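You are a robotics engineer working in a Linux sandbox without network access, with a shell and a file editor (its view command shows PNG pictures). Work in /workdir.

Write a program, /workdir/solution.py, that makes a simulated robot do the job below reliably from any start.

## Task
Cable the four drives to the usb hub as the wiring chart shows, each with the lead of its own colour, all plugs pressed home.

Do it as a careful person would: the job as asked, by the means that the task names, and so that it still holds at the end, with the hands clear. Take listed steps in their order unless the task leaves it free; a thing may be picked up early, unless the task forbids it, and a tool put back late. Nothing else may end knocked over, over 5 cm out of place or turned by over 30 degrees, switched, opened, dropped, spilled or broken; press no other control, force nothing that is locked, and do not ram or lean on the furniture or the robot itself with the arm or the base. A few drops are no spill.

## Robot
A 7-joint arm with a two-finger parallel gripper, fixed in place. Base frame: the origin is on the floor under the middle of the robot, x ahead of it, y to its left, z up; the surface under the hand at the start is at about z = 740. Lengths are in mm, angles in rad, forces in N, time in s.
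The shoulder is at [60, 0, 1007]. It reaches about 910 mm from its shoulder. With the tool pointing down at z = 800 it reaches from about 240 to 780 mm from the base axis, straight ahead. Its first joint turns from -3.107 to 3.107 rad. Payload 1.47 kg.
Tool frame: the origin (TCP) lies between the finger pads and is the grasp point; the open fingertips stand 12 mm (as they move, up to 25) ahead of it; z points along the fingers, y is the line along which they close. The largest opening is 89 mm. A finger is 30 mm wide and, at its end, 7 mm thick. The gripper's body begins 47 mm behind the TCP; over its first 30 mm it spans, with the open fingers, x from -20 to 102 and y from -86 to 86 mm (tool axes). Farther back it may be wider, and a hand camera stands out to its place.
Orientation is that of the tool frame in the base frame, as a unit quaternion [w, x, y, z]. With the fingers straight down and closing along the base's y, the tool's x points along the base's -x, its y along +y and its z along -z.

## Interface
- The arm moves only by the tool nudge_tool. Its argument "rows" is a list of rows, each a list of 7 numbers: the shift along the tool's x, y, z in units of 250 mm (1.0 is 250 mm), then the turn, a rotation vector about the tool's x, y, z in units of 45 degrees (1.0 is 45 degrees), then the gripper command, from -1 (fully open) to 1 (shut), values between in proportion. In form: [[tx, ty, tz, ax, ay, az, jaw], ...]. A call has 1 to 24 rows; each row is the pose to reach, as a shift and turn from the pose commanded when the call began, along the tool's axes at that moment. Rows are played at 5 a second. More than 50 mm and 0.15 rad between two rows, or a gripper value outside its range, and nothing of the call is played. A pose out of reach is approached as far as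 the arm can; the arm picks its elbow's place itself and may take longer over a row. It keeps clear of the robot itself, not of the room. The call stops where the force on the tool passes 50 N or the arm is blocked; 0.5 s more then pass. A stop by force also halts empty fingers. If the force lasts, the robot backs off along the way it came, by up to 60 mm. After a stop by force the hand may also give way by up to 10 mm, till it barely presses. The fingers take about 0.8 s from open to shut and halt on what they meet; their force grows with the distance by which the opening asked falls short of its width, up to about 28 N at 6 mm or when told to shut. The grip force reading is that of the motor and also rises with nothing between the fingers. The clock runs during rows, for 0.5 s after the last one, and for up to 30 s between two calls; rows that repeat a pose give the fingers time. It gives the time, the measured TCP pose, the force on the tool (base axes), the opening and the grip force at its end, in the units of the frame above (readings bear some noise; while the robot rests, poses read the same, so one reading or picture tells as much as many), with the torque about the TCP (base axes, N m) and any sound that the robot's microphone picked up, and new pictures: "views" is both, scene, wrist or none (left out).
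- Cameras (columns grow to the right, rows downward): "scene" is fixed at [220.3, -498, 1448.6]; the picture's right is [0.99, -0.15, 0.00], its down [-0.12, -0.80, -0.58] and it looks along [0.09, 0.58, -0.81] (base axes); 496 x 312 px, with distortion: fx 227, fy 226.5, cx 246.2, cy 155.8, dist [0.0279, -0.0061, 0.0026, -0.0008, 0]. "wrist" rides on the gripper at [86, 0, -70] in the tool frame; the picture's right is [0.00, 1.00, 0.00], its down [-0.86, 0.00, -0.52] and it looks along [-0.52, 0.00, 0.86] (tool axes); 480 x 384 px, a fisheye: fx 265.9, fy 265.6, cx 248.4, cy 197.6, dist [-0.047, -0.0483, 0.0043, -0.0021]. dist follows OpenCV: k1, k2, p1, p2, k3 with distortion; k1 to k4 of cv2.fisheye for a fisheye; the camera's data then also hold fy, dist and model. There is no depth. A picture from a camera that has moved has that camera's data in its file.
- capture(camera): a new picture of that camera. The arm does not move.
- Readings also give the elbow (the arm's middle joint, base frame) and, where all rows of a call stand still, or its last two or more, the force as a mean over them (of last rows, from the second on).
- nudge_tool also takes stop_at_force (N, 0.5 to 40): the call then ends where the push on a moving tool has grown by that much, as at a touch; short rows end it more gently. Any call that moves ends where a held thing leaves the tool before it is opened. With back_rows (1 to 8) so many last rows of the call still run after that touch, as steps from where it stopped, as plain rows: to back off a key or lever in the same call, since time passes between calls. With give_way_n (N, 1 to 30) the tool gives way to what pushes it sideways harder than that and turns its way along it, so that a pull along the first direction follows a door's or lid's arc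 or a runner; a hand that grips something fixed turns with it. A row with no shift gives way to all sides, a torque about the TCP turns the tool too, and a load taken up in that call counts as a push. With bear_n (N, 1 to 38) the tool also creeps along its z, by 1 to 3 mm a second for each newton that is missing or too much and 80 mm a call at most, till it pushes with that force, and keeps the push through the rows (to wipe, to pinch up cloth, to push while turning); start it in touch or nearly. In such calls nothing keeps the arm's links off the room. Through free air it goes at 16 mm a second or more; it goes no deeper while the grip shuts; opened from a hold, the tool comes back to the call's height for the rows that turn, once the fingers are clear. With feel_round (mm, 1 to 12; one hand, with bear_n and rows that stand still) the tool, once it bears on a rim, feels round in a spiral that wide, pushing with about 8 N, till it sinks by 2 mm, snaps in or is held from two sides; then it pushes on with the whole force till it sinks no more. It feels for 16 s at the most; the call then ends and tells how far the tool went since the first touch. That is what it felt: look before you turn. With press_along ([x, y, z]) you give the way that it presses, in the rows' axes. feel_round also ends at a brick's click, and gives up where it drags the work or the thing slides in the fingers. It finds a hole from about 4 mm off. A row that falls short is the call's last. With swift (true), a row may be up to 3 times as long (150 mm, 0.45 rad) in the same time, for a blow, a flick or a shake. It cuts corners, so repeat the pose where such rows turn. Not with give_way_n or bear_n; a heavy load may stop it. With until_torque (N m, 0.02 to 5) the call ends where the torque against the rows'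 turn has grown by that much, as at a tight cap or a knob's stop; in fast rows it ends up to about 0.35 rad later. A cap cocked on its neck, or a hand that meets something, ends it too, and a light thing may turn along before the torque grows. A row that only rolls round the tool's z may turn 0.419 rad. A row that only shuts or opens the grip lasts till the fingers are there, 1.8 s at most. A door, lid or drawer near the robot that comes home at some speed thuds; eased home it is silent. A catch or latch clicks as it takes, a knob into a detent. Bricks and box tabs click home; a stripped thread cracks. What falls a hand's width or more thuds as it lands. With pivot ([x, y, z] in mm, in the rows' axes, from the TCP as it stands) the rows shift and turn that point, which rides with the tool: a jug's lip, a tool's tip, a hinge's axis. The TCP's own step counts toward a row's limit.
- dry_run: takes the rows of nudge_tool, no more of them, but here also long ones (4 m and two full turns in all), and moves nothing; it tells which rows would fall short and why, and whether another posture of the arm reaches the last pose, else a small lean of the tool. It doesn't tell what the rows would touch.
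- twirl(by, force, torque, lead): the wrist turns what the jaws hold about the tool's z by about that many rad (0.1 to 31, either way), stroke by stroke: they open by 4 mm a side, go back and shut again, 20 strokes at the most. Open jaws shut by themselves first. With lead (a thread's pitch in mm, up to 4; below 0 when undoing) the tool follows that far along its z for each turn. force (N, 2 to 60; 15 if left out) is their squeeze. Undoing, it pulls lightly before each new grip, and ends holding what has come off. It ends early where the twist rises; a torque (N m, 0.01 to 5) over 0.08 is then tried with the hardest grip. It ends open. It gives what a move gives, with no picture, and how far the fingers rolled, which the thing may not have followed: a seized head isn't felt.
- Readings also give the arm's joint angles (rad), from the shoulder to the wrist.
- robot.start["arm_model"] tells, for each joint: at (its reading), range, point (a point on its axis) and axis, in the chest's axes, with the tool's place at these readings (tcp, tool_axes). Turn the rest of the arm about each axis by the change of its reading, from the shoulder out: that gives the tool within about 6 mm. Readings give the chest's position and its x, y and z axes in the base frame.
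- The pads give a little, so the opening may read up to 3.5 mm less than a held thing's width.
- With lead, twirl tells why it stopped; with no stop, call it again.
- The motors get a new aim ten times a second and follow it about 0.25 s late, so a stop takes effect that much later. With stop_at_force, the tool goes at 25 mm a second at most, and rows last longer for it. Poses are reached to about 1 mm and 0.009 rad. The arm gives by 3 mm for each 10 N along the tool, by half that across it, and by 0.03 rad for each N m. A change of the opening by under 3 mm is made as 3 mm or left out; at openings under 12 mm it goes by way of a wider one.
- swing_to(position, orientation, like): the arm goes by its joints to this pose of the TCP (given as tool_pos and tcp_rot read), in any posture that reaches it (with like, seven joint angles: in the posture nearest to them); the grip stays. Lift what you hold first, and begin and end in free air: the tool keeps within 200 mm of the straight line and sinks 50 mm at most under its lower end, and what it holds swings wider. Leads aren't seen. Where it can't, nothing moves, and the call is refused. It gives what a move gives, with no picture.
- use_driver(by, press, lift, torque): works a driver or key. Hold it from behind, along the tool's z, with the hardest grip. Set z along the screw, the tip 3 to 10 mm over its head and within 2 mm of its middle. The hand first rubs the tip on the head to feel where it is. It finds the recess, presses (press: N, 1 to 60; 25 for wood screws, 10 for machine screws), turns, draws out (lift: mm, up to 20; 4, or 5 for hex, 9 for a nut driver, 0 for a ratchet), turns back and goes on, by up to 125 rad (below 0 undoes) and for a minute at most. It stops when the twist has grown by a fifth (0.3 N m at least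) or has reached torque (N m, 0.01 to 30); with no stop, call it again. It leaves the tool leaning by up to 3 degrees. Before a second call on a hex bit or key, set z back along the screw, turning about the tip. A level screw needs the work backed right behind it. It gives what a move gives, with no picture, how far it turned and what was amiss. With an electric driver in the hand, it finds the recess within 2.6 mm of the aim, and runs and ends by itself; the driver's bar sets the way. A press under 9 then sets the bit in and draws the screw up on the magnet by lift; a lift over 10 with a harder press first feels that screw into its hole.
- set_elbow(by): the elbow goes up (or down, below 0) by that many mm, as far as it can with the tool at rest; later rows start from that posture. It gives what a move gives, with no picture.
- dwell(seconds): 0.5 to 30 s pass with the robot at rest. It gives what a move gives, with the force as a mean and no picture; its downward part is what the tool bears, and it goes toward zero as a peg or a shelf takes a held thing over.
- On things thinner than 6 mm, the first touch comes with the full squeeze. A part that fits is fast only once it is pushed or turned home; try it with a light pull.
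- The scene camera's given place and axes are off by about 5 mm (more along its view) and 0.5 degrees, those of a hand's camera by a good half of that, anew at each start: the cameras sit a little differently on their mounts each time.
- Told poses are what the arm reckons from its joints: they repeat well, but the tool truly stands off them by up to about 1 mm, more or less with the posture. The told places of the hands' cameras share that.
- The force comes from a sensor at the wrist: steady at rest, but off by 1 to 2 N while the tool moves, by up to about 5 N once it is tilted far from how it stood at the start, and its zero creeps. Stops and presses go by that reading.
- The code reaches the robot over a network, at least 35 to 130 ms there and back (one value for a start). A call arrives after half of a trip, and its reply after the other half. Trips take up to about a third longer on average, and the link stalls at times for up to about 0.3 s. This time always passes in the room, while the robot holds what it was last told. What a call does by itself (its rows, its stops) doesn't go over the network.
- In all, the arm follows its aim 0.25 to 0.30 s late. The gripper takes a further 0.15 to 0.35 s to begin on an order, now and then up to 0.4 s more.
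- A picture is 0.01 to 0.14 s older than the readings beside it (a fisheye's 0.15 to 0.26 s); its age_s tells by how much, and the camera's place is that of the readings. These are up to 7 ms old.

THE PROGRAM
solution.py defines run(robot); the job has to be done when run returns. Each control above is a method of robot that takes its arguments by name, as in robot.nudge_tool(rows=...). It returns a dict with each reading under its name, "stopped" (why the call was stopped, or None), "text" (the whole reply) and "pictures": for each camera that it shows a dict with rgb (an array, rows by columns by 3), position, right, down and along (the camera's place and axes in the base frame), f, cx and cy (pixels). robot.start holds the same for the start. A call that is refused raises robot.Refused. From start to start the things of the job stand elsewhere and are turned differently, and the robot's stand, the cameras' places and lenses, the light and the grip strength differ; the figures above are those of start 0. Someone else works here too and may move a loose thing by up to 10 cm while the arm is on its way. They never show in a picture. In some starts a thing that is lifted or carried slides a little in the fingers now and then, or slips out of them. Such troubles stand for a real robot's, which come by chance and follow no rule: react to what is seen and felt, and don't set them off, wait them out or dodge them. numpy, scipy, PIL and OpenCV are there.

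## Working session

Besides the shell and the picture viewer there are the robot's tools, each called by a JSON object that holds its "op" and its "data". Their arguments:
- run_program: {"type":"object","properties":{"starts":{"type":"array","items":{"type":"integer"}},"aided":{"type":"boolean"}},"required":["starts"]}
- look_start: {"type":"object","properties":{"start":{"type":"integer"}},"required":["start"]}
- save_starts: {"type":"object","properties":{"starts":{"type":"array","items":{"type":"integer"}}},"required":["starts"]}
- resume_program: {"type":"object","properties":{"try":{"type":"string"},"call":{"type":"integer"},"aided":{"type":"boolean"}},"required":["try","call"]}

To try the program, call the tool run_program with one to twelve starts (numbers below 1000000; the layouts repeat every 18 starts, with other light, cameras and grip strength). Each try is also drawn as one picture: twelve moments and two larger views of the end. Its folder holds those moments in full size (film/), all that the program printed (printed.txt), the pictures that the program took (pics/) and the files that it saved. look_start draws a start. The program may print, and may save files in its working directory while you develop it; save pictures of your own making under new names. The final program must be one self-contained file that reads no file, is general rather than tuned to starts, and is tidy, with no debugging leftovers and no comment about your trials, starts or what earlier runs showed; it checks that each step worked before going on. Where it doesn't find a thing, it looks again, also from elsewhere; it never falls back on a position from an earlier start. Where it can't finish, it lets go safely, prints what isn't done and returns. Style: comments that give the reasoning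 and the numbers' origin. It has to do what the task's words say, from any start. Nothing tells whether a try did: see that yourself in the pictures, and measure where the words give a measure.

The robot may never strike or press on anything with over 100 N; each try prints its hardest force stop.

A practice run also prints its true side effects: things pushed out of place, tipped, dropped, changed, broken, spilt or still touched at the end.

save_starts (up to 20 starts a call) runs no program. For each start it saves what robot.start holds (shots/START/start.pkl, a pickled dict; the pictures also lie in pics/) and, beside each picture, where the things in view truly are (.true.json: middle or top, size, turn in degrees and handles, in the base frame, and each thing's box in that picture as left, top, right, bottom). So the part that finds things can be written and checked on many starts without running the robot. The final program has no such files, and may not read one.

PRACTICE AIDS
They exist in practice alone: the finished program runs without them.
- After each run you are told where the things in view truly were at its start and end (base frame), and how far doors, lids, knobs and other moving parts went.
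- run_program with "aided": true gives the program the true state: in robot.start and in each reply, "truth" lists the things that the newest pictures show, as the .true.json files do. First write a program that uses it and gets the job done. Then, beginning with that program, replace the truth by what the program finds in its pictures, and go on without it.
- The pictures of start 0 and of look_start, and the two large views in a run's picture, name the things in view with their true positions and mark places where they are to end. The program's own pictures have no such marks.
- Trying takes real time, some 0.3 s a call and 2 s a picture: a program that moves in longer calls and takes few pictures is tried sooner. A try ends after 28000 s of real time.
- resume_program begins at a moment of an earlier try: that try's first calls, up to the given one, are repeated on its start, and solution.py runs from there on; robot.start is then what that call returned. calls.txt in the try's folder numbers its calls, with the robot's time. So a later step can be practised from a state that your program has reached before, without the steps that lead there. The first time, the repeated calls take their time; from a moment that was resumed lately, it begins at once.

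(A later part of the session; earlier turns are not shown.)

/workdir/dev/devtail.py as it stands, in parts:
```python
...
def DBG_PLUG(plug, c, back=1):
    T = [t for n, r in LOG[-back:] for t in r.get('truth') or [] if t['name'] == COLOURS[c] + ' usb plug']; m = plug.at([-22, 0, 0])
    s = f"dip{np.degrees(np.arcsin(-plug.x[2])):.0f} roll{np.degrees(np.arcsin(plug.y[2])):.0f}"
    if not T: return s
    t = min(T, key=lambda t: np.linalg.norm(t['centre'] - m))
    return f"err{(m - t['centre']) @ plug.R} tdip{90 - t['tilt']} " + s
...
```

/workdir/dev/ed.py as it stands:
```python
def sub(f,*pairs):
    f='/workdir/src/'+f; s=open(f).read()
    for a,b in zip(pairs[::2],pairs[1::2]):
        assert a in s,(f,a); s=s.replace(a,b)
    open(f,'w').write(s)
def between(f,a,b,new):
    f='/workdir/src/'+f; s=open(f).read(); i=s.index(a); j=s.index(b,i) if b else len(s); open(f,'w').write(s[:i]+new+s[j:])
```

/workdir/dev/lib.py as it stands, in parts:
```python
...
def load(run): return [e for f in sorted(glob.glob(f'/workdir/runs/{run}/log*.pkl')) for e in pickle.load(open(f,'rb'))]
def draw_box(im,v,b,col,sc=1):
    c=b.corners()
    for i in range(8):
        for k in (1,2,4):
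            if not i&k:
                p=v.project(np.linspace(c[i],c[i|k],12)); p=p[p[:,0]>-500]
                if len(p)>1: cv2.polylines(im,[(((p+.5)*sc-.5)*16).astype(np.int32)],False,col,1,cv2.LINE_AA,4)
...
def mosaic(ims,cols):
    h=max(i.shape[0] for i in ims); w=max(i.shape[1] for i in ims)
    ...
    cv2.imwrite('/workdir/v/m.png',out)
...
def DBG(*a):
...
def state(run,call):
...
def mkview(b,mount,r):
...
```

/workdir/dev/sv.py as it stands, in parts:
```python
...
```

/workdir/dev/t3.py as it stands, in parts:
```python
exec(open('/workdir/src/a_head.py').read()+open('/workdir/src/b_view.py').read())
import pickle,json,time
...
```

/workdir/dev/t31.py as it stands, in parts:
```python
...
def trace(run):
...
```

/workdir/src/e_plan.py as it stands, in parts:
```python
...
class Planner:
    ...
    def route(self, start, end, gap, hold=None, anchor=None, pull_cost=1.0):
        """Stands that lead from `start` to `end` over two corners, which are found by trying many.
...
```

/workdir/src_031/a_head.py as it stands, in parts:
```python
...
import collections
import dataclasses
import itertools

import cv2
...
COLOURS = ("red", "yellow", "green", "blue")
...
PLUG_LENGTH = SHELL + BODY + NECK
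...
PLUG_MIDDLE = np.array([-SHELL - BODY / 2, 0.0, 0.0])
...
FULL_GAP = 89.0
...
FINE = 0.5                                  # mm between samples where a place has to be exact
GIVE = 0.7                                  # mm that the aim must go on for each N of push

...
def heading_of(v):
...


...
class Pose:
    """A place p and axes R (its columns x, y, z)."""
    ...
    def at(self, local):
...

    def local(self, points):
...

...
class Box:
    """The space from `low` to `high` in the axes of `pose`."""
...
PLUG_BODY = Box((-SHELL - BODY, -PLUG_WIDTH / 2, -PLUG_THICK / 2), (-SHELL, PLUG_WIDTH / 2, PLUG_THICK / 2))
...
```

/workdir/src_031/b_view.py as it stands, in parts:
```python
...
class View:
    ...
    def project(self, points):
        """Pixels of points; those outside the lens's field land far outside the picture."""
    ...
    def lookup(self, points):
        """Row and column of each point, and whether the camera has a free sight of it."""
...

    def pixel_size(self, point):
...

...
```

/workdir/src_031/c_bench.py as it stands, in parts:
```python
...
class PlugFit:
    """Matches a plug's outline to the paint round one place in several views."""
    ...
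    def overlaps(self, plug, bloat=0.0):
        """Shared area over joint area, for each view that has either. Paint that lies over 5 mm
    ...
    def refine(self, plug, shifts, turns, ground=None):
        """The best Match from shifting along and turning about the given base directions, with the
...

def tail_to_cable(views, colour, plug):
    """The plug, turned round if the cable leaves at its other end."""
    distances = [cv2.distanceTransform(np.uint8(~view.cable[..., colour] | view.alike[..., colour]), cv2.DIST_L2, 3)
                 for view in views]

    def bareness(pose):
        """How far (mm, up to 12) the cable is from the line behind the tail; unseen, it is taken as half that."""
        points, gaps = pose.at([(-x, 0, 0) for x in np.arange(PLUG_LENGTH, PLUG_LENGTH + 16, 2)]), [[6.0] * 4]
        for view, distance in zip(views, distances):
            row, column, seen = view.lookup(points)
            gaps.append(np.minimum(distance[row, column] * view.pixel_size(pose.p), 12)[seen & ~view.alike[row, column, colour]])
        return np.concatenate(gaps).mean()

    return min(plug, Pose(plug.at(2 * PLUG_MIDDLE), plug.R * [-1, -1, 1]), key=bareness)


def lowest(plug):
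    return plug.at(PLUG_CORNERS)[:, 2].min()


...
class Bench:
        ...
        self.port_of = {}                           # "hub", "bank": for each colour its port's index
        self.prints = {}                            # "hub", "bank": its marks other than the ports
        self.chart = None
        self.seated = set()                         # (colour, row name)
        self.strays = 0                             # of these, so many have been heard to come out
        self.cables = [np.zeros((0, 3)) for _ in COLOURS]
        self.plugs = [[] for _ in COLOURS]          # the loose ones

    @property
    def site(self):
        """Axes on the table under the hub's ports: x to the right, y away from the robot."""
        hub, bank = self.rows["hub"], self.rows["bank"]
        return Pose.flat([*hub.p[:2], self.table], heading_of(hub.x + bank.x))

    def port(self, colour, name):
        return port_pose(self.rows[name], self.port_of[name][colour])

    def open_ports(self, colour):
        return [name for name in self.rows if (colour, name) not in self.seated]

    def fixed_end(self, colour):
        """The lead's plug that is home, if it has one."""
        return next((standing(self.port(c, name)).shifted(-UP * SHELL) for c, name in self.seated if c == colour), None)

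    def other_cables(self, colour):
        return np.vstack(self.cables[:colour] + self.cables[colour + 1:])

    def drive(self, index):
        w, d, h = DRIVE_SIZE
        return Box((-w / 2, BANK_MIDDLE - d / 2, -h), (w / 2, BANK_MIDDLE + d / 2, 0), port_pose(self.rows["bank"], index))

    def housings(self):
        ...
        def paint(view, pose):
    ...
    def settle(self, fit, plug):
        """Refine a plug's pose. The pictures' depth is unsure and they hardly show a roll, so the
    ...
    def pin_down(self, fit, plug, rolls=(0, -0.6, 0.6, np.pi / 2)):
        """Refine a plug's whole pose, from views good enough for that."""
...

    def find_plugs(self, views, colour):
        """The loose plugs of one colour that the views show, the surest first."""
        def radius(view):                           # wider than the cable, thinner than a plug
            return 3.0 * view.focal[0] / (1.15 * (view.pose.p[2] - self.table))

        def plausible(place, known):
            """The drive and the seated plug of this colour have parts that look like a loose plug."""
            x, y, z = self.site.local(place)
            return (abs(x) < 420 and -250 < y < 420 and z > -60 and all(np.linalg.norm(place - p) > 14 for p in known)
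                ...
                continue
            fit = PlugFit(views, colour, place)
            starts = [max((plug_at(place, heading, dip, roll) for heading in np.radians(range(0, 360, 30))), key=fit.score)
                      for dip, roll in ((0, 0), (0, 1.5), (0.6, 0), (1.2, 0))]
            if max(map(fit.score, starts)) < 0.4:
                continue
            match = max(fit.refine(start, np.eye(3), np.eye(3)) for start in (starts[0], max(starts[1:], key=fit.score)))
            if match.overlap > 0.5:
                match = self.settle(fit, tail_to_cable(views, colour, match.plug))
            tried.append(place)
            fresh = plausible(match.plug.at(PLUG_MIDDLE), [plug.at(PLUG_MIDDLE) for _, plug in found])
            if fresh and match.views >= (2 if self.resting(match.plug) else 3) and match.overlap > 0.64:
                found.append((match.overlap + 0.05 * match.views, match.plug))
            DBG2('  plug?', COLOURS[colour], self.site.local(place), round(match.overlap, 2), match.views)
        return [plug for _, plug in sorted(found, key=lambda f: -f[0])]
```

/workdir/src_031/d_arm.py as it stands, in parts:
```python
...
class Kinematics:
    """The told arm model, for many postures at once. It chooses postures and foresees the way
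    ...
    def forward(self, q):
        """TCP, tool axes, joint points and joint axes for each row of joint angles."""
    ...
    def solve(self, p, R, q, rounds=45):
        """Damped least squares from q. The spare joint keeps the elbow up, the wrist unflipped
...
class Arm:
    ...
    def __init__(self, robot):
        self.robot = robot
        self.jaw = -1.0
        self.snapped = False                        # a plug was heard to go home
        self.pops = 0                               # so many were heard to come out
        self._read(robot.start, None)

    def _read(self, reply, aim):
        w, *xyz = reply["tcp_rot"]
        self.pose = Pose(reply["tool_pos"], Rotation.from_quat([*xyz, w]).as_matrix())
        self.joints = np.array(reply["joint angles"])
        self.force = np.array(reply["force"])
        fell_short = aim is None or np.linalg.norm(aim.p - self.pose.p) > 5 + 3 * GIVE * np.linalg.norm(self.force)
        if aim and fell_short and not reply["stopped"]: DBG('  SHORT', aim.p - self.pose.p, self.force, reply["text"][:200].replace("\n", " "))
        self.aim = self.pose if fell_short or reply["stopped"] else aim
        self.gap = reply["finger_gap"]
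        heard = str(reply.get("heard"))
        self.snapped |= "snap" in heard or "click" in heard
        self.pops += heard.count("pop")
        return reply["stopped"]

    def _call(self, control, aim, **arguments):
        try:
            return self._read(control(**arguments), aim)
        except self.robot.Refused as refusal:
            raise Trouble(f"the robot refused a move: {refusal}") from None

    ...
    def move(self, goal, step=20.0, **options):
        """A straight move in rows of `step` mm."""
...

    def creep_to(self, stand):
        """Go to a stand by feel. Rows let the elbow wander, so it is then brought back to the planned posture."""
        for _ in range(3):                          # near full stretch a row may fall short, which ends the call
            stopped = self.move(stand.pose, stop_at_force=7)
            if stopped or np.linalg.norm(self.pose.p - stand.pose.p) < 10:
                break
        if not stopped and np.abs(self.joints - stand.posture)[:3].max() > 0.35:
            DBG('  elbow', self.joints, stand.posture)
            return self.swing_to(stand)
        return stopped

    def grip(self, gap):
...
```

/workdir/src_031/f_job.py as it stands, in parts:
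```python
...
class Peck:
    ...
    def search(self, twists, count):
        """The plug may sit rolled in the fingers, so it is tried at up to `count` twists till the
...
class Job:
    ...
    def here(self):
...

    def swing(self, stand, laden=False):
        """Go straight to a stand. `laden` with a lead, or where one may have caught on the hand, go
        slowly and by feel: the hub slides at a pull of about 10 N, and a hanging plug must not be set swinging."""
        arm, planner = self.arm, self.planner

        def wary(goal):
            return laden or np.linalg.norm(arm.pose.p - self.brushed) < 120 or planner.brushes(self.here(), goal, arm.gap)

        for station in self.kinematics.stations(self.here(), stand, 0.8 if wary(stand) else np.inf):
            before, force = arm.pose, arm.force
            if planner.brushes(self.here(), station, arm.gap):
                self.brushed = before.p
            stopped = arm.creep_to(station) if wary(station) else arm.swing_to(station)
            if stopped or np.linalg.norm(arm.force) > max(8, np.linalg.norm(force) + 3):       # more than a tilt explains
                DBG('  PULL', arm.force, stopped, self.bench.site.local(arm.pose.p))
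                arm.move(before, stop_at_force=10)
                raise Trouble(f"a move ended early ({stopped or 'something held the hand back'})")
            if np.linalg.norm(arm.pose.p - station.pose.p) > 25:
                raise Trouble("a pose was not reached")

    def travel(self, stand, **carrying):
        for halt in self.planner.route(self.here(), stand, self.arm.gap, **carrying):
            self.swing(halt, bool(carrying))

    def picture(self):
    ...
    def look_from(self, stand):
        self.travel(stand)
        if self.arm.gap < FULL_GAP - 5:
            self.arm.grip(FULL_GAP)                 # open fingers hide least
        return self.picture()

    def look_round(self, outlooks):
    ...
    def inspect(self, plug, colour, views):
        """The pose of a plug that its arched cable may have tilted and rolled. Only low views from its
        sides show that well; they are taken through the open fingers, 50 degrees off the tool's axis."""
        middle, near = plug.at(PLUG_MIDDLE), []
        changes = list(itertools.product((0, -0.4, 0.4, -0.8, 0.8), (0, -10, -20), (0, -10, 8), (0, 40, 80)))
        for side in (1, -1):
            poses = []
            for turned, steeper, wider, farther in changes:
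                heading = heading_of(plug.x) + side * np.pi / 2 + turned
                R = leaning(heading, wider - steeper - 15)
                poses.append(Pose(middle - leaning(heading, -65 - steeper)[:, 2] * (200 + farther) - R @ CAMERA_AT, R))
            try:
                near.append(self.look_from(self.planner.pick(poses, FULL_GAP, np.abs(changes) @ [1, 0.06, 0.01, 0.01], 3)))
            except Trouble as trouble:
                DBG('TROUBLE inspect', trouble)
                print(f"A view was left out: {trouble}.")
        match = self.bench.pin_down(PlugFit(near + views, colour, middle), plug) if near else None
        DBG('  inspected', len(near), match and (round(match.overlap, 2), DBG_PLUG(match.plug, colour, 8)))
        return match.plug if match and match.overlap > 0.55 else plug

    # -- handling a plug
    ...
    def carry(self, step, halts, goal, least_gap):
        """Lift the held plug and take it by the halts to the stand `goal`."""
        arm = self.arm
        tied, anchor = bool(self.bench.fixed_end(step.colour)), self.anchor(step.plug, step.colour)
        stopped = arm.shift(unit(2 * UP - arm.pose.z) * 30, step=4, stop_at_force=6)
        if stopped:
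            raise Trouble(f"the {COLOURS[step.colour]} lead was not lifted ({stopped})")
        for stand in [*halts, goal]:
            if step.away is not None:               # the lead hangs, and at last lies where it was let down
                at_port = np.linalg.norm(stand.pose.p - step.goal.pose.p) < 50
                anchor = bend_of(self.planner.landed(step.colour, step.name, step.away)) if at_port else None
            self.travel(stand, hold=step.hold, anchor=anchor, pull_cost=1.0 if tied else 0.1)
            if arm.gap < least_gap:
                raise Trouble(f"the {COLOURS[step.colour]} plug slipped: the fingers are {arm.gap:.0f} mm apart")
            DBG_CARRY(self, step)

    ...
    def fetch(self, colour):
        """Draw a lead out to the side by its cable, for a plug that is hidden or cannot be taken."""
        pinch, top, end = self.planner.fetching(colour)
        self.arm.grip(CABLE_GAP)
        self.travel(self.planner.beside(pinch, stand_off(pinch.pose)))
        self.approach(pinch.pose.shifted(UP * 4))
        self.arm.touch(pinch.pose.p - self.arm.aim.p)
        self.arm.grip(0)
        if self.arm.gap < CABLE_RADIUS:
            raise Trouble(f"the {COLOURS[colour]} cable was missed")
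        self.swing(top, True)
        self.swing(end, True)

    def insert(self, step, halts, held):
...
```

```bash
cd /workdir && export OMP_NUM_THREADS=1; cat > dev/t33.py <<'E'
__name__='x'
exec(open('/workdir/dev/t31.py').read())
models={'phys':lambda R:np.hstack([np.kron(R[2],R),R,np.eye(3)]),'gain':lambda R:np.hstack([np.kron(R[2],R),np.eye(3)]),'g':lambda R:np.kron(np.r_[R[2],1],np.eye(3)),'z':lambda R:np.kron(np.r_[R[:,2],1],np.eye(3)),'lin':lambda R:np.kron(np.r_[R.ravel(),1],np.eye(3))}
for run in ['031_start26','031_start30','030_start22','031_start19']:
    T=trace(run); K=Kinematics(pickle.load(open(f'/workdir/runs/{run}/start.pkl','rb')))
    R=K.forward(np.array([t[7] for t in T]))[1]; F=np.array([t[4] for t in T]); gap=np.array([t[6] for t in T]); N=np.array([t[0] for t in T])
    for name,model in models.items():
        idle=collections.deque(maxlen=40); zero=None; r=[]
        for i in range(len(T)):
            A=model(R[i]); r.append(np.linalg.norm(F[i]-(0 if zero is None else A@zero)))
            if gap[i]>80 and i+1<len(T) and N[i+1]>N[i]+1:
                idle.append((A,F[i])); a,f=zip(*idle); a=np.vstack(a); zero=np.linalg.solve(a.T@a+0.03*np.eye(a.shape[1]),a.T@np.concatenate(f))
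        r=np.array(r); print(run,name,f'  free{np.percentile(r[gap>80],[50,90,99]).round(2).tolist()} mid{np.percentile(r[(gap<80)&(gap>17)],[50,90]).round(2).tolist()} held{np.percentile(r[gap<17],[25,50,60]).round(2).tolist()}')
E
timeout 200 python3 dev/t33.py
```

```text
031_start26 phys   free[0.42, 0.73, 1.88] mid[0.7, 1.19] held[0.66, 1.35, 3.74]
031_start26 gain   free[0.44, 0.84, 1.83] mid[0.71, 1.32] held[0.74, 1.71, 3.07]
031_start26 g   free[0.39, 0.65, 1.25] mid[0.56, 1.24] held[0.62, 1.4, 3.79]
031_start26 z   free[0.36, 0.59, 0.97] mid[0.45, 1.01] held[0.52, 1.12, 3.22]
031_start26 lin   free[0.37, 0.68, 1.4] mid[0.57, 1.17] held[0.63, 1.37, 3.22]
031_start30 phys   free[0.85, 1.59, 3.42] mid[1.64, 4.39] held[1.5, 3.1, 3.95]
031_start30 gain   free[0.85, 1.57, 3.46] mid[1.87, 4.43] held[1.9, 3.49, 4.39]
031_start30 g   free[0.74, 1.51, 3.36] mid[1.48, 4.47] held[1.63, 3.6, 4.58]
031_start30 z   free[0.49, 0.81, 1.31] mid[0.61, 1.28] held[0.46, 0.8, 1.19]
031_start30 lin   free[0.57, 1.03, 2.87] mid[0.81, 1.78] held[0.63, 1.48, 3.24]
030_start22 phys   free[0.47, 0.86, 1.45] mid[0.68, 1.43] held[0.92, 4.61, 7.24]
030_start22 gain   free[0.5, 0.87, 1.47] mid[0.73, 1.64] held[1.07, 4.34, 6.59]
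030_start22 g   free[0.5, 0.9, 1.58] mid[0.58, 1.26] held[1.09, 5.25, 8.46]
030_start22 z   free[0.4, 0.69, 1.06] mid[0.41, 0.74] held[0.58, 4.56, 7.67]
030_start22 lin   free[0.41, 0.76, 2.08] mid[0.5, 1.04] held[0.86, 5.51, 8.61]
031_start19 phys   free[0.53, 0.92, 1.23] mid[0.64, 1.34] held[0.75, 3.37, 4.52]
031_start19 gain   free[0.55, 0.94, 1.48] mid[0.78, 1.62] held[0.83, 3.72, 4.96]
031_start19 g   free[0.52, 0.91, 1.36] mid[0.76, 1.65] held[0.74, 3.23, 4.37]
031_start19 z   free[0.48, 0.86, 1.02] mid[0.72, 1.61] held[0.71, 2.9, 4.24]
031_start19 lin   free[0.55, 0.9, 1.68] mid[0.88, 1.84] held[0.83, 3.25, 4.54]
```

```bash
cd /workdir && export OMP_NUM_THREADS=1; cat > /tmp/e.py <<'E'
exec(open('/workdir/dev/ed.py').read())
between('c_bench.py','def tail_to_cable','def lowest','''def right_way_round(views, colour, plug, refine):
    """The better of the Matches that `refine` makes of a plug and of its reverse. The outline tells
    the ends apart, and so does the cable, which leaves at the tail."""
    distances = [cv2.distanceTransform(np.uint8(~view.cable[..., colour] | view.alike[..., colour]), cv2.DIST_L2, 3)
                 for view in views]

    def bareness(pose):
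        """How far (mm, up to 12) the cable is from the line behind the tail; unseen, it is taken as half that."""
        points, gaps = pose.at([(-x, 0, 0) for x in np.arange(PLUG_LENGTH, PLUG_LENGTH + 16, 2)]), [[6.0] * 4]
        for view, distance in zip(views, distances):
            row, column, seen = view.lookup(points)
            gaps.append(np.minimum(distance[row, column] * view.pixel_size(pose.p), 12)[seen & ~view.alike[row, column, colour]])
        return np.concatenate(gaps).mean()

    matches = [refine(pose) for pose in (plug, Pose(plug.at(2 * PLUG_MIDDLE), plug.R * [-1, -1, 1]))]
    DBG2('    ends', [(round(m.overlap, 2), round(bareness(m.plug), 1)) for m in matches], round(matches[0].plug.x @ matches[1].plug.x, 1))
    return max(matches, key=lambda match: match.overlap - 0.03 * bareness(match.plug))


''')
sub('c_bench.py','match = self.settle(fit, tail_to_cable(views, colour, match.plug))','match = right_way_round(views, colour, match.plug, functools.partial(self.settle, fit))')
sub('a_head.py','import dataclasses\n','import dataclasses\nimport functools\n',
'GIVE = 0.7 ','''MOST_PULL = 7.0                             # N; bending a cable aside takes up to 5, so beyond this it is caught
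GIVE = 0.7 ''')
sub('f_job.py','''        match = self.bench.pin_down(PlugFit(near + views, colour, middle), plug) if near else None
        DBG('  inspected', len(near), match and (round(match.overlap, 2), DBG_PLUG(match.plug, colour, 8)))
        return match.plug if match and match.overlap > 0.55 else plug
''','''        if not near:
            return plug
        fit = PlugFit(near + views, colour, middle)
        match = right_way_round(near + views, colour, plug, functools.partial(self.bench.pin_down, fit))
        DBG('  inspected', len(near), round(match.overlap, 2), DBG_PLUG(match.plug, colour, 8), 'FLIPPED' * bool(match.plug.x @ plug.x < 0))
        return match.plug if match.overlap > 0.55 else plug
''',
'''    def swing(self, stand, laden=False):
        """Go straight to a stand. `laden` with a lead, or where one may have caught on the hand, go
        slowly and by feel: the hub slides at a pull of about 10 N, and a hanging plug must not be set swinging."""
        arm, planner = self.arm, self.planner

        def wary(goal):
            return laden or np.linalg.norm''','''    def most_pull(self, lead):
        """How hard the hand may pull with the lead of that colour in it. A lead that is in the hub
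        drags it along from 5 N on; more than that is only risked once gentler tries have failed."""
        return min(4 + 0.5 * self.tried[lead]["any"], MOST_PULL) if (lead, "hub") in self.bench.seated else MOST_PULL

    def swing(self, stand, lead=None):
        """Go straight to a stand. With a lead in the hand, or where one may have caught on it, go
        slowly and by feel: nothing must be dragged, and a hanging plug must not be set swinging."""
        arm, planner, most_pull = self.arm, self.planner, self.most_pull(lead)

        def wary(goal):
            return lead is not None or np.linalg.norm''',
'''            before, force = arm.pose, arm.force
''','''            before, pull = arm.pose, arm.pull
''',
'''arm.creep_to(station) if''','''arm.creep_to(station, most_pull) if''',
'''            if stopped or np.linalg.norm(arm.force) > max(8, np.linalg.norm(force) + 3):       # more than a tilt explains
''','''            if stopped or arm.pull > max(most_pull, pull + 1):
''',
'''    def travel(self, stand, **carrying):
        for halt in self.planner.route(self.here(), stand, self.arm.gap, **carrying):
            self.swing(halt, bool(carrying))
''','''    def travel(self, stand, lead=None, **carrying):
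        for halt in self.planner.route(self.here(), stand, self.arm.gap, **carrying):
            self.swing(halt, lead)
''',
'''            self.arm.grip(FULL_GAP)                 # open fingers hide least
''','''            self.arm.grip(FULL_GAP)                 # open fingers hide least
        self.arm.tare()
''',
'self.travel(stand, hold=step.hold,','self.travel(stand, step.colour, hold=step.hold,',
'''        self.swing(top, True)
        self.swing(end, True)
''','''        self.swing(top, colour)
        self.swing(end, colour)
''')
sub('d_arm.py','''        self._read(robot.start, None)
''','''        self.idle = collections.deque(maxlen=30)    # see tare
        self.zero = np.zeros((4, 3))
        self._read(robot.start, None)
''',
'''        self.force = np.array(reply["force"])
        fell_short = aim is None or np.linalg.norm(aim.p - self.pose.p) > 5 + 3 * GIVE * np.linalg.norm(self.force)
''','''        self.sensed = np.array(reply["force"])
        fell_short = aim is None or np.linalg.norm(aim.p - self.pose.p) > 5 + 3 * GIVE * self.pull
''',
'''    def _call(self''','''    @property
    def force(self):
        return self.sensed - np.r_[self.pose.z, 1] @ self.zero

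    @property
    def pull(self):
        return float(np.linalg.norm(self.force))

    def tare(self):
        """Note that nothing touches the hand. The force sensor's zero creeps, and it changes with the
        way the tool points, so it is fitted to the latest such readings (damped, while these are few)."""
        self.idle.append(np.r_[self.pose.z, 1, self.sensed])
        ways, sensed = np.hsplit(np.array(self.idle), [4])
        self.zero = np.linalg.solve(ways.T @ ways + 0.03 * np.eye(4), ways.T @ sensed)

    def _call(self''',
'''    def creep_to(self, stand):
        """Go to a stand by feel. Rows let the elbow wander, so it is then brought back to the planned posture."""
        for _ in range(3):                          # near full stretch a row may fall short, which ends the call
            stopped = self.move(stand.pose, stop_at_force=7)
            if stopped or np.linalg.norm(self.pose.p - stand.pose.p) < 10:
                break
''','''    def creep_to(self, stand, most_pull):
        """Go to a stand by feel. Rows let the elbow wander, so it is then brought back to the planned posture."""
        for _ in range(6):                          # near full stretch a row may fall short, which ends the call
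            stopped = self.move(stand.pose, stop_at_force=max(most_pull - self.pull, 3))
            passed = stopped and "force" in stopped and self.pull < 2       # a brief tug, or the sensor's own error
            if not passed and (stopped or np.linalg.norm(self.pose.p - stand.pose.p) < 10):
                break
''')
E
python3 /tmp/e.py && dev/build.sh && cat > dev/t34.py <<'E'
exec(open('/workdir/dev/lib.py').read())
import re
E=[]
def DBG2(*a):
    if a[0]=='    ends': E.append(a[1:])
for run_ in sys.argv[1:]:
    L=load(run_); S=pickle.load(open(f'/workdir/runs/{run_}/states.pkl','rb')); txt=open(f'/workdir/runs/{run_}/dbg.txt').read(); t=time.time(); n=0
    for s in S[::2]:
        b,mount,k=state(run_,s[0]); b.port_of=s[6]
        V=[mkview(b,mount,r) for _,r in L[k-6:k]]
        for c in range(4):
            E.clear(); P=b.find_plugs(V,c); m=re.search(rf'\[{s[0]}\]     {COLOURS[c][0]} (.*)',txt)
            old=[[float(x) for x in re.findall(r'-?\d+',e)] for e in m[1].split('|')] if m else []
            new=[[*b.site.local(p.at(PLUG_MIDDLE)),np.degrees(heading_of(p.x@b.site.R)),np.degrees(np.arcsin(-p.x[2]))] for p in P]; n+=len(new)
            same=len(old)==len(new) and all(any(np.linalg.norm(np.array(o[:3])-q[:3])<6 and abs((o[3]-q[3]+180)%360-180)<25 for o in old) for q in new)
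            if not same: print(run_,s[0],COLOURS[c],'old',old,'new',np.round(new).tolist(),E,flush=True)
    print(run_,n,round((time.time()-t)/len(S[::2]),1),flush=True)
E
(timeout 550 python3 dev/t34.py 031_start30 031_start19 031_start29 031_start24 031_start18 031_start40 > /tmp/a.txt 2>&1 &  timeout 550 python3 dev/t34.py 031_start34 031_start26 031_start43 031_start33 031_start23 031_start32 > /tmp/b.txt 2>&1; wait); cat /tmp/a.txt /tmp/b.txt | cut -c1-330
```

```text
2047 solution.py
031_start30 741 green old [[301.0, 7.0, 9.0, 165.0, -26.0, 0.0]] new [[305.0, 6.0, 4.0, -6.0, -0.0]] [([(0.71, 2.5), (0.79, 2.3)], -0.9), ([(0.66, 6.3), (0.79, 2.3)], -1.0)]
031_start30 29 3.5
031_start19 32 3.6
031_start29 22 4.3
031_start24 29 4.0
031_start18 27 2.9
031_start40 24 2.2
031_start34 425 yellow old [] new [[-216.0, 85.0, 15.0, 43.0, -45.0]] [([(0.58, 2.1), (0.67, 2.2)], -1.0), ([(0.56, 6.9), (0.55, 1.7)], -1.0)]
031_start34 24 3.8
031_start26 31 3.6
031_start43 222 red old [[212.0, 231.0, 4.0, 87.0, -0.0, 0.0], [132.0, -56.0, 4.0, 92.0, -0.0, 0.0]] new [[212.0, 231.0, 4.0, 87.0, -0.0], [132.0, -58.0, 4.0, -92.0, -0.0]] [([(0.79, 0.5), (0.71, 8.8)], -1.0), ([(0.69, 3.7), (0.67, 8.3)], -1.0), ([(0.8, 0.5), (0.72, 9.2)], -1.0)]
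031_start43 33 3.9
031_start33 24 3.5
031_start23 24 3.0
031_start32 23 2.8
```

```bash
cd /workdir && export OMP_NUM_THREADS=1; python3 dev/sv.py 3 1.3 031_34:425:lLc
```

```text
(no output)
```

View /workdir/v/m.png

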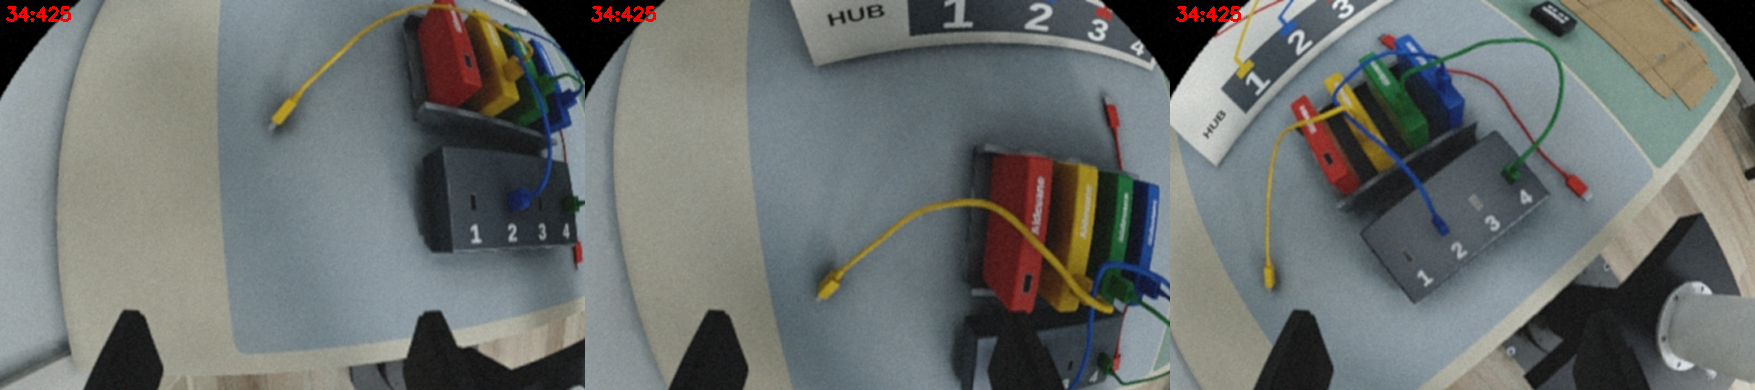

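```bash
cd /workdir && export OMP_NUM_THREADS=1; cat > dev/t30.py <<'E'
exec(open('/workdir/dev/lib.py').read())
run_,call,c=sys.argv[1],int(sys.argv[2]),int(sys.argv[3])
L=load(run_); b,mount,k=state(run_,call)
V=[mkview(b,mount,r) for n,r in L[k-6:k]]
VERB=True
P=b.find_plugs(V,c)
def flip(p): return Pose(p.at(2*PLUG_MIDDLE),p.R*[-1,-1,1])
p=P[0]; print(b.site.local(p.at(PLUG_MIDDLE)), p.x@b.site.R)
fit=PlugFit(V,c,p.at(PLUG_MIDDLE)); M=[]
for q in (p,flip(p)):
    m=b.settle(fit,q); M.append(m); print(m.overlap,m.views,b.site.local(m.plug.at(PLUG_MIDDLE)),m.plug.x@b.site.R,np.round(fit.overlaps(m.plug),2).tolist())
ims=[]
for kind in range(2):
  for v in V:
    cc=np.clip(v.project(p.at(PLUG_MIDDLE)).astype(int),30,[450,354])
    im=[v.rgb[:,:,::-1],np.repeat((v.paint[...,c]*255).astype(np.uint8)[...,None],3,2)][kind]
    im=cv2.resize(np.ascontiguousarray(im),None,fx=5,fy=5,interpolation=cv2.INTER_NEAREST)
    for m,col in zip(M,((0,0,255),(0,255,0))): draw_box(im,v,Box(PLUG_BODY.low,PLUG_BODY.high,m.plug),col,5)
    ims.append(im[5*cc[1]-150:5*cc[1]+150,5*cc[0]-150:5*cc[0]+150])
mosaic(ims,6)
E
python3 dev/t30.py 031_start34 425 1
```

```text
    ends [(0.58, 2.1), (0.67, 2.2)] -1.0
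  plug? yellow [-218.9   84.6    7.8] 0.67 5
    ends [(0.56, 6.9), (0.55, 1.7)] -1.0
  plug? yellow [-52.7 121.5 141.9] 0.55 4
[-215.5   84.5   14.7] [0.5 0.5 0.7]
0.6502492656553327 5 [-215.6   85.    13.1] [0.6 0.6 0.5] [0.73, 0.64, 0.62, 0.66, 0.58]
0.7062142414585206 5 [-216.5   83.5   13.3] [-0.6 -0.7 -0.3] [0.77, 0.69, 0.62, 0.76, 0.65]
```

View /workdir/v/m.png

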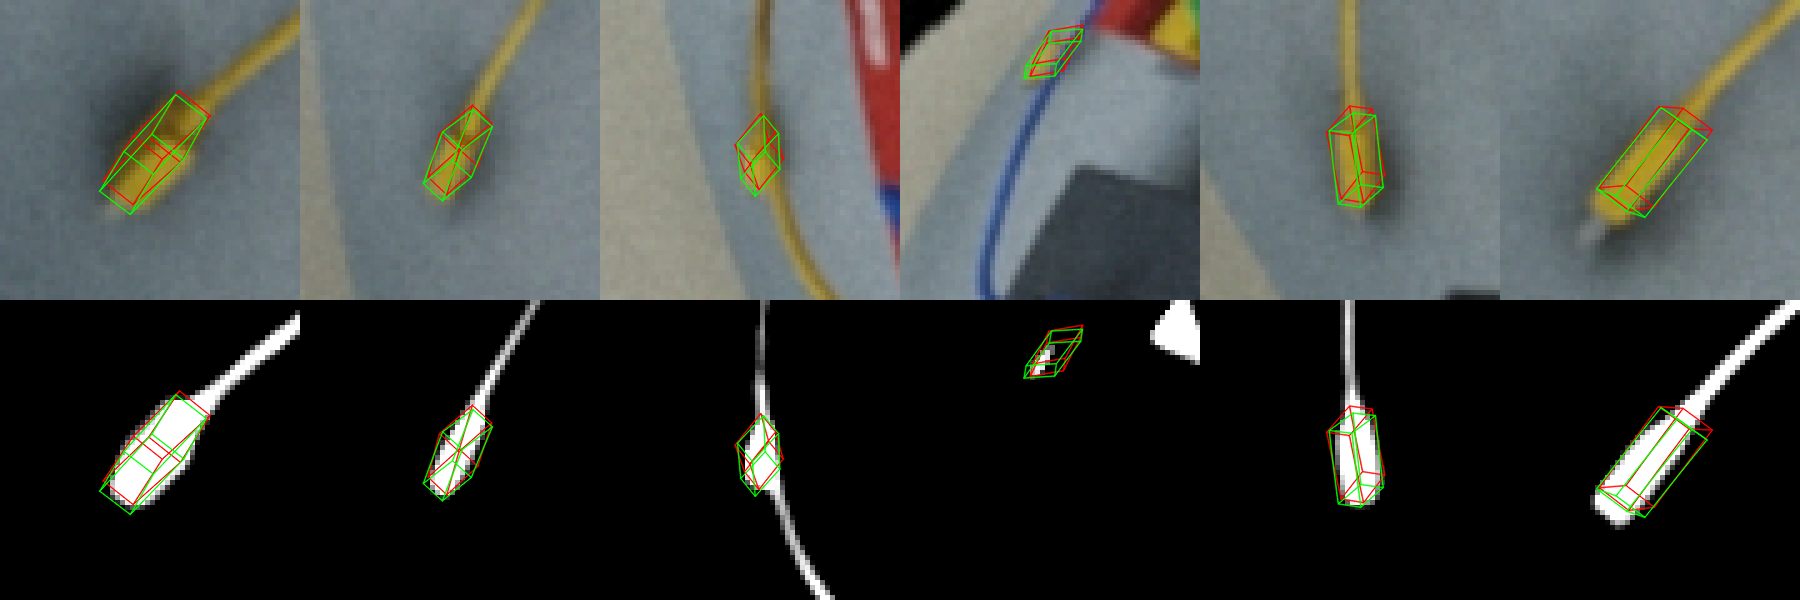

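```bash
cd /workdir && export OMP_NUM_THREADS=1; cat >> dev/t30.py <<'E'
for m in M:
    pts=m.plug.at([(-x, 0, 0) for x in np.arange(PLUG_LENGTH, PLUG_LENGTH + 16, 2)]); print('z',pts[:,2]-b.table)
    for v in V:
        d=cv2.distanceTransform(np.uint8(~v.cable[..., c] | v.alike[..., c]), cv2.DIST_L2, 3); r,cc,seen=v.lookup(pts)
        print((d[r,cc]*v.pixel_size(p.p))[seen&~v.alike[r,cc,c]])
E
python3 dev/t30.py 031_start34 425 1
```

```text
    ends [(0.58, 2.1), (0.67, 2.2)] -1.0
  plug? yellow [-218.9   84.6    7.8] 0.67 5
    ends [(0.56, 6.9), (0.55, 1.7)] -1.0
  plug? yellow [-52.7 121.5 141.9] 0.55 4
[-215.5   84.5   14.7] [0.5 0.5 0.7]
0.6502492656553327 5 [-215.6   85.    13.1] [0.6 0.6 0.5] [0.73, 0.64, 0.62, 0.66, 0.58]
0.7062142414585206 5 [-216.5   83.5   13.3] [-0.6 -0.7 -0.3] [0.77, 0.69, 0.62, 0.76, 0.65]
z [ 1.7  0.7 -0.3 -1.4 -2.4 -3.4 -4.5 -5.5]
[0.  0.  0.  0.  1.  2.1 2.5 3.5]
[0.  0.  0.  0.  0.  1.5 1.5 2.9]
[0. 0. 0. 0. 0. 0. 0. 0.]
[1.9 1.9 2.8 2.8 4.7 4.7 5.8 5.8]
[ 0.   2.1  3.5  5.   6.5  7.9 10.  11.5]
[ 1.5  3.1  4.6  5.7  8.3  9.9 11.4 13.9]
z [21.  21.7 22.4 23.1 23.8 24.5 25.2 25.9]
[0. 0. 0. 0. 0. 0. 0. 0.]
[0. 0. 0. 0. 0. 0. 0. 0.]
[0. 0. 0. 0. 0. 0. 0. 0.]
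[]
[0. 0. 0. 0. 0. 0. 0. 0.]
[0. 0. 0. 0. 0. 0. 0. 0.]
```

```bash
cd /workdir && export OMP_NUM_THREADS=1; cat > /tmp/e.py <<'E'
exec(open('/workdir/dev/ed.py').read())
between('c_bench.py','def right_way_round','def lowest','')
sub('c_bench.py','''    def find_plugs(self''','''    def right_way_round(self, views, colour, plug, refine):
        """The best of the Matches that `refine` makes of a plug as it is turned end for end and back.
        The outline tells the ends apart, and so does the cable, which leaves at the tail."""
        distances = [cv2.distanceTransform(np.uint8(~view.cable[..., colour] | view.alike[..., colour]), cv2.DIST_L2, 3)
                     for view in views]

        def bareness(pose):
            """How far (mm, up to 12) the cable is from the line behind the tail; unseen, it is taken as half that."""
            points, gaps = pose.at([(-x, 0, 0) for x in np.arange(PLUG_LENGTH, PLUG_LENGTH + 16, 2)]), [[6.0] * 4]
            buried = np.maximum(self.table - points[:, 2], 0)
            for view, distance in zip(views, distances):
                row, column, seen = view.lookup(points)
                gap = np.minimum(distance[row, column] * view.pixel_size(pose.p) + 2 * buried, 12)
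                gaps.append(gap[seen & ~view.alike[row, column, colour]])
            return np.concatenate(gaps).mean()

        matches = [refine(plug)]
        for _ in range(2):
            plug = matches[-1].plug
            matches.append(refine(Pose(plug.at(2 * PLUG_MIDDLE), plug.R * [-1, -1, 1])))
        DBG2('    ends', [(round(m.overlap, 2), round(bareness(m.plug), 1)) for m in matches])
        return max(matches, key=lambda match: match.overlap - 0.03 * bareness(match.plug))

    def find_plugs(self''','match = right_way_round(','match = self.right_way_round(')
sub('f_job.py','match = right_way_round(','match = self.bench.right_way_round(')
E
python3 /tmp/e.py && dev/build.sh && sed -i 's/S\[::2\]/S/g' dev/t34.py
(timeout 570 python3 dev/t34.py 031_start30 031_start19 031_start29 031_start24 031_start18 031_start40 > /tmp/a.txt 2>&1 &  timeout 570 python3 dev/t34.py 031_start34 031_start26 031_start43 031_start33 031_start23 031_start32 > /tmp/b.txt 2>&1; wait); cat /tmp/a.txt /tmp/b.txt | sed 's/\.0\b//g' | cut -c1-330
```

```text
2051 solution.py
031_start30 741 green old [[301, 7, 9, 165, -26, 0]] new [[305, 6, 4, -6, -0]] [([(0.71, 7.7), (0.79, 2.3), (0.69, 7.9)],), ([(0.66, 6.3), (0.79, 2.3), (0.69, 7.8)],)]
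031_start30 54 4.1
031_start19 61 5
031_start29 40 5.3
031_start24 53 4.3
031_start18 49 4
031_start40 44 3.1
031_start34 406 yellow old [] new [[-218, 82, 13, -131, 19]] [([(0.51, 4.9), (0.61, 11.4), (0.52, 5.3)],), ([(0.55, 1.4), (0.43, 1.9), (0.55, 1.6)],), ([(0.62, 5.5), (0.61, 6.3), (0.61, 5.7)],), ([(0.57, 2.1), (0.63, 5.7), (0.67, 0.5)],)]
031_start34 425 yellow old [] new [[-216, 84, 13, -131, 21]] [([(0.58, 2.1), (0.65, 6.3), (0.71, 0.5)],), ([(0.56, 6.9), (0.55, 1.8), (0.57, 7.9)],)]
031_start34 44 4.4
031_start26 56 4.1
031_start43 222 red old [[212, 231, 4, 87, -0, 0], [132, -56, 4, 92, -0, 0]] new [[132, -58, 4, -105, -0], [212, 231, 4, 87, -0]] [([(0.79, 0.5), (0.71, 8.8), (0.79, 0.5)],), ([(0.69, 3.7), (0.7, 8.9), (0.8, 0.5)],), ([(0.8, 0.5), (0.72, 9.2), (0.8, 0.5)],)]
031_start43 61 4.8
031_start33 43 4.7
031_start23 43 3.8
031_start32 42 3.7
```

{"op": "run_program", "data": {"starts": [110,111,117,118,121,125,112,120,109,114,116,124]}}

```text
start 110: the program ran to its end; ended at 1213 s after 756 calls; force stops 0; side effects: none; picture: runs/032_start110/film.png
truly, at the start (base frame, mm): red usb lead middle [344.0, 356.0, 743.0]; red usb plug middle [222.0, 259.0, 744.0], turned -47.0 degrees; red usb plug middle [448.0, 471.0, 744.0], turned -47.0 degrees; yellow usb lead middle [70.0, 617.0, 743.0]; yellow usb plug middle [-17.0, 488.0, 744.0], turned -38.0 degrees; yellow usb plug middle [176.0, 731.0, 744.0], turned -38.0 degrees; green usb lead middle [171.0, 561.0, 743.0]; green usb plug middle [68.0, 445.0, 744.0], turned -46.0 degrees; green usb plug middle [292.0, 659.0, 744.0], turned -46.0 degrees; blue usb lead middle [384.0, 304.0, 743.0]; blue usb plug middle [281.0, 188.0, 744.0], turned -37.0 degrees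; blue usb plug middle [468.0, 435.0, 744.0], turned -37.0 degrees; brown card box left front ear middle [443.0, 122.0, 741.0], turned to -0.0 degrees (shut 90.0, open 0.0); brown card box left side middle [512.0, 191.0, 741.0], turned to 0.0 degrees (shut 90.0, open 0.0); power pack middle [509.0, 297.0, 753.0], turned 49.0 degrees; brown card box front wall middle [528.0, 40.0, 741.0], turned to -0.0 degrees (shut 90.0, open 0.0)
truly, at the end (base frame, mm): red usb lead middle [239.0, 439.0, 863.0]; red usb plug middle [224.0, 526.0, 843.0], turned -133.0 degrees; red usb plug middle [206.0, 381.0, 801.0], turned 48.0 degrees; yellow usb lead middle [203.0, 509.0, 861.0]; yellow usb plug middle [146.0, 440.0, 801.0], turned -133.0 degrees; yellow usb plug middle [253.0, 495.0, 843.0], turned -135.0 degrees; green usb lead middle [232.0, 426.0, 869.0]; green usb plug middle [284.0, 466.0, 843.0], turned 45.0 degrees; green usb plug middle [237.0, 352.0, 801.0], turned -134.0 degrees; blue usb lead middle [262.0, 429.0, 857.0]; blue usb plug middle [314.0, 436.0, 843.0], turned 45.0 degrees; blue usb plug middle [175.0, 409.0, 801.0], turned 45.0 degrees; drive bank middle [291.0, 504.0, 785.0], turned -45.0 degrees; usb hub middle [194.0, 398.0, 764.0], turned -44.0 degrees; wiring chart middle [460.0, 689.0, 873.0], turned -46.0 degrees; power pack middle [509.0, 297.0, 753.0], turned 49.0 degrees
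truly, parts that move: brown card box left front ear turns from 90 (shut) to 0 (open) degrees: -0 at the start, -0 to -0 on the way, -0 at the end; brown card box left side turns from 90 (shut) to 0 (open) degrees: 0 at the start, 0 to 0 on the way, 0 at the end; brown card box front wall turns from 90 (shut) to 0 (open) degrees: -0 at the start, -0 to -0 on the way, -0 at the end; brown card box left back ear turns from 90 (shut) to 0 (open) degrees: 0 at the start, 0 to 0 on the way, 0 at the end; brown card box left lid wing turns from 90 (shut) to 0 (open) degrees: 0 at the start, 0 to 0 on the way, 0 at the end; brown card box wall top turns from 90 (shut) to 0 (open) degrees: -0 at the start, -0 to -0 on the way, -0 at the end; brown card box inner wall turns from 90 (shut) to 0 (open) degrees: 0 at the start, 0 to 0 on the way, 0 at the end
All eight plugs are home.
real 1779 cpu 112

start 111: the program ran to its end; ended at 1171 s after 633 calls; force stops 0; side effects: none; picture: runs/032_start111/film.png
truly, at the start (base frame, mm): red usb lead middle [529.0, 327.0, 743.0]; red usb plug middle [410.0, 226.0, 744.0], turned -45.0 degrees; red usb plug middle [629.0, 446.0, 744.0], turned -45.0 degrees; yellow usb lead middle [270.0, 560.0, 743.0]; yellow usb plug middle [175.0, 436.0, 744.0], turned -42.0 degrees; yellow usb plug middle [383.0, 666.0, 744.0], turned -42.0 degrees; green usb lead middle [308.0, 531.0, 743.0]; green usb plug middle [206.0, 413.0, 744.0], turned -46.0 degrees; green usb plug middle [428.0, 630.0, 744.0], turned -46.0 degrees; blue usb lead middle [578.0, 272.0, 743.0]; blue usb plug middle [445.0, 193.0, 744.0], turned -55.0 degrees; blue usb plug middle [698.0, 371.0, 744.0], turned -55.0 degrees; door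 lever middle [-200.0, 538.0, 1021.0], turned to -0.0 degrees (shut 0.0, open 40.0); usb hub middle [355.0, 372.0, 764.0], turned -51.0 degrees; drive bank middle [460.0, 462.0, 785.0], turned -49.0 degrees
truly, at the end (base frame, mm): red usb lead middle [387.0, 410.0, 894.0]; red usb plug middle [395.0, 488.0, 843.0], turned -139.0 degrees; red usb plug middle [365.0, 353.0, 801.0], turned 40.0 degrees; yellow usb lead middle [363.0, 477.0, 875.0]; yellow usb plug middle [312.0, 418.0, 801.0], turned -139.0 degrees; yellow usb plug middle [421.0, 458.0, 844.0], turned -139.0 degrees; green usb lead middle [440.0, 371.0, 894.0]; green usb plug middle [450.0, 425.0, 843.0], turned -140.0 degrees; green usb plug middle [392.0, 320.0, 801.0], turned -142.0 degrees; blue usb lead middle [426.0, 395.0, 853.0]; blue usb plug middle [478.0, 393.0, 843.0], turned 41.0 degrees; blue usb plug middle [338.0, 386.0, 801.0], turned 39.0 degrees; usb hub middle [355.0, 372.0, 764.0], turned -51.0 degrees; door lever middle [-200.0, 538.0, 1021.0], turned to -0.0 degrees (shut 0.0, open 40.0); drive bank middle [460.0, 462.0, 785.0], turned -49.0 degrees
truly, parts that move: door lever turns from 0 (shut) to 40 (open) degrees: -0 at the start, -0 to -0 on the way, -0 at the end; brown card box left front ear turns from 90 (shut) to 0 (open) degrees: -0 at the start, -0 to -0 on the way, -0 at the end; brown card box left side turns from 90 (shut) to 0 (open) degrees: 0 at the start, 0 to 0 on the way, 0 at the end; brown card box left back ear turns from 90 (shut) to 0 (open) degrees: 0 at the start, 0 to 0 on the way, 0 at the end; brown card box left lid wing turns from 90 (shut) to 0 (open) degrees: 0 at the start, 0 to 0 on the way, 0 at the end; brown card box front wall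 turns from 90 (shut) to 0 (open) degrees: -0 at the start, -0 to -0 on the way, -0 at the end; brown card box wall top turns from 90 (shut) to 0 (open) degrees: -0 at the start, -0 to -0 on the way, -0 at the end; brown card box inner wall turns from 90 (shut) to 0 (open) degrees: 0 at the start, 0 to 0 on the way, 0 at the end
All eight plugs are home.
real 1673 cpu 98

start 117: the program ran to its end; ended at 1247 s after 741 calls; force stops 0; side effects: none; picture: runs/032_start117/film.png
truly, at the start (base frame, mm): red usb lead middle [379.0, 324.0, 743.0]; red usb plug middle [258.0, 226.0, 744.0], turned -46.0 degrees; red usb plug middle [482.0, 440.0, 744.0], turned -46.0 degrees; yellow usb lead middle [141.0, 593.0, 743.0]; yellow usb plug middle [63.0, 458.0, 744.0], turned -35.0 degrees; yellow usb plug middle [240.0, 713.0, 744.0], turned -35.0 degrees; green usb lead middle [194.0, 535.0, 743.0]; green usb plug middle [94.0, 416.0, 744.0], turned -45.0 degrees; green usb plug middle [312.0, 636.0, 744.0], turned -45.0 degrees; blue usb lead middle [424.0, 294.0, 743.0]; blue usb plug middle [295.0, 208.0, 744.0], turned -52.0 degrees; blue usb plug middle [538.0, 401.0, 744.0], turned -52.0 degrees; power pack middle [544.0, 262.0, 753.0], turned 49.0 degrees; drive bank middle [315.0, 467.0, 785.0], turned -43.0 degrees; brown card box left side middle [547.0, 156.0, 741.0], turned to 0.0 degrees (shut 90.0, open 0.0); brown card box left back ear middle [615.0, 223.0, 741.0], turned to 0.0 degrees (shut 90.0, open 0.0)
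truly, at the end (base frame, mm): red usb lead middle [262.0, 403.0, 869.0]; red usb plug middle [247.0, 487.0, 843.0], turned -132.0 degrees; red usb plug middle [226.0, 354.0, 801.0], turned 44.0 degrees; yellow usb lead middle [217.0, 482.0, 868.0]; yellow usb plug middle [168.0, 415.0, 801.0], turned -135.0 degrees; yellow usb plug middle [278.0, 458.0, 843.0], turned -133.0 degrees; green usb lead middle [255.0, 393.0, 877.0]; green usb plug middle [309.0, 429.0, 843.0], turned 47.0 degrees; green usb plug middle [255.0, 323.0, 801.0], turned -136.0 degrees; blue usb lead middle [286.0, 389.0, 854.0]; blue usb plug middle [339.0, 400.0, 843.0], turned 48.0 degrees; blue usb plug middle [197.0, 384.0, 801.0], turned 45.0 degrees; drive bank middle [315.0, 467.0, 785.0], turned -43.0 degrees; usb hub middle [215.0, 372.0, 764.0], turned -46.0 degrees; wiring chart middle [480.0, 711.0, 873.0], turned -52.0 degrees; power pack middle [544.0, 262.0, 753.0], turned 49.0 degrees
truly, parts that move: brown card box left side turns from 90 (shut) to 0 (open) degrees: 0 at the start, 0 to 0 on the way, 0 at the end; brown card box left back ear turns from 90 (shut) to 0 (open) degrees: 0 at the start, 0 to 0 on the way, 0 at the end; brown card box left front ear turns from 90 (shut) to 0 (open) degrees: -0 at the start, -0 to -0 on the way, -0 at the end; brown card box left lid wing turns from 90 (shut) to 0 (open) degrees: 0 at the start, 0 to 0 on the way, 0 at the end; brown card box wall top turns from 90 (shut) to 0 (open) degrees: -0 at the start, -0 to -0 on the way, -0 at the end; brown card box inner wall turns from 90 (shut) to 0 (open) degrees: 0 at the start, 0 to 0 on the way, 0 at the end
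Trying again: a move ended early (stopped in row 3: the held thing left the tool; the commanded pose is now the measured one).
All eight plugs are home.
real 1728 cpu 124

start 118: the program ran to its end; ended at 1624 s after 988 calls; force stops 0; side effects: none; picture: runs/032_start118/film.png
truly, at the start (base frame, mm): red usb lead middle [355.0, 356.0, 743.0]; red usb plug middle [238.0, 253.0, 744.0], turned -44.0 degrees; red usb plug middle [452.0, 477.0, 744.0], turned -44.0 degrees; yellow usb lead middle [118.0, 633.0, 743.0]; yellow usb plug middle [34.0, 502.0, 744.0], turned -37.0 degrees; yellow usb plug middle [222.0, 749.0, 744.0], turned -37.0 degrees; green usb lead middle [196.0, 565.0, 743.0]; green usb plug middle [75.0, 467.0, 744.0], turned -56.0 degrees; green usb plug middle [331.0, 643.0, 744.0], turned -56.0 degrees; blue usb lead middle [422.0, 311.0, 743.0]; blue usb plug middle [321.0, 194.0, 744.0], turned -36.0 degrees; blue usb plug middle [504.0, 443.0, 744.0], turned -36.0 degrees; door lever middle [-377.0, 573.0, 1021.0], turned to -0.0 degrees (shut 0.0, open 40.0); usb hub middle [186.0, 393.0, 764.0], turned -55.0 degrees
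truly, at the end (base frame, mm): red usb lead middle [239.0, 419.0, 866.0]; red usb plug middle [231.0, 503.0, 843.0], turned -135.0 degrees; red usb plug middle [193.0, 389.0, 801.0], turned 28.0 degrees; yellow usb lead middle [206.0, 508.0, 874.0]; yellow usb plug middle [153.0, 463.0, 801.0], turned -150.0 degrees; yellow usb plug middle [260.0, 473.0, 843.0], turned -138.0 degrees; green usb lead middle [226.0, 424.0, 869.0]; green usb plug middle [289.0, 442.0, 843.0], turned 44.0 degrees; green usb plug middle [213.0, 352.0, 801.0], turned -150.0 degrees; blue usb lead middle [232.0, 450.0, 878.0]; blue usb plug middle [318.0, 411.0, 843.0], turned 44.0 degrees; blue usb plug middle [174.0, 426.0, 802.0], turned -151.0 degrees; drive bank middle [298.0, 479.0, 785.0], turned -47.0 degrees; usb hub middle [186.0, 409.0, 764.0], turned -61.0 degrees; wiring chart middle [434.0, 738.0, 873.0], turned -45.0 degrees; power pack middle [509.0, 297.0, 753.0], turned 49.0 degrees
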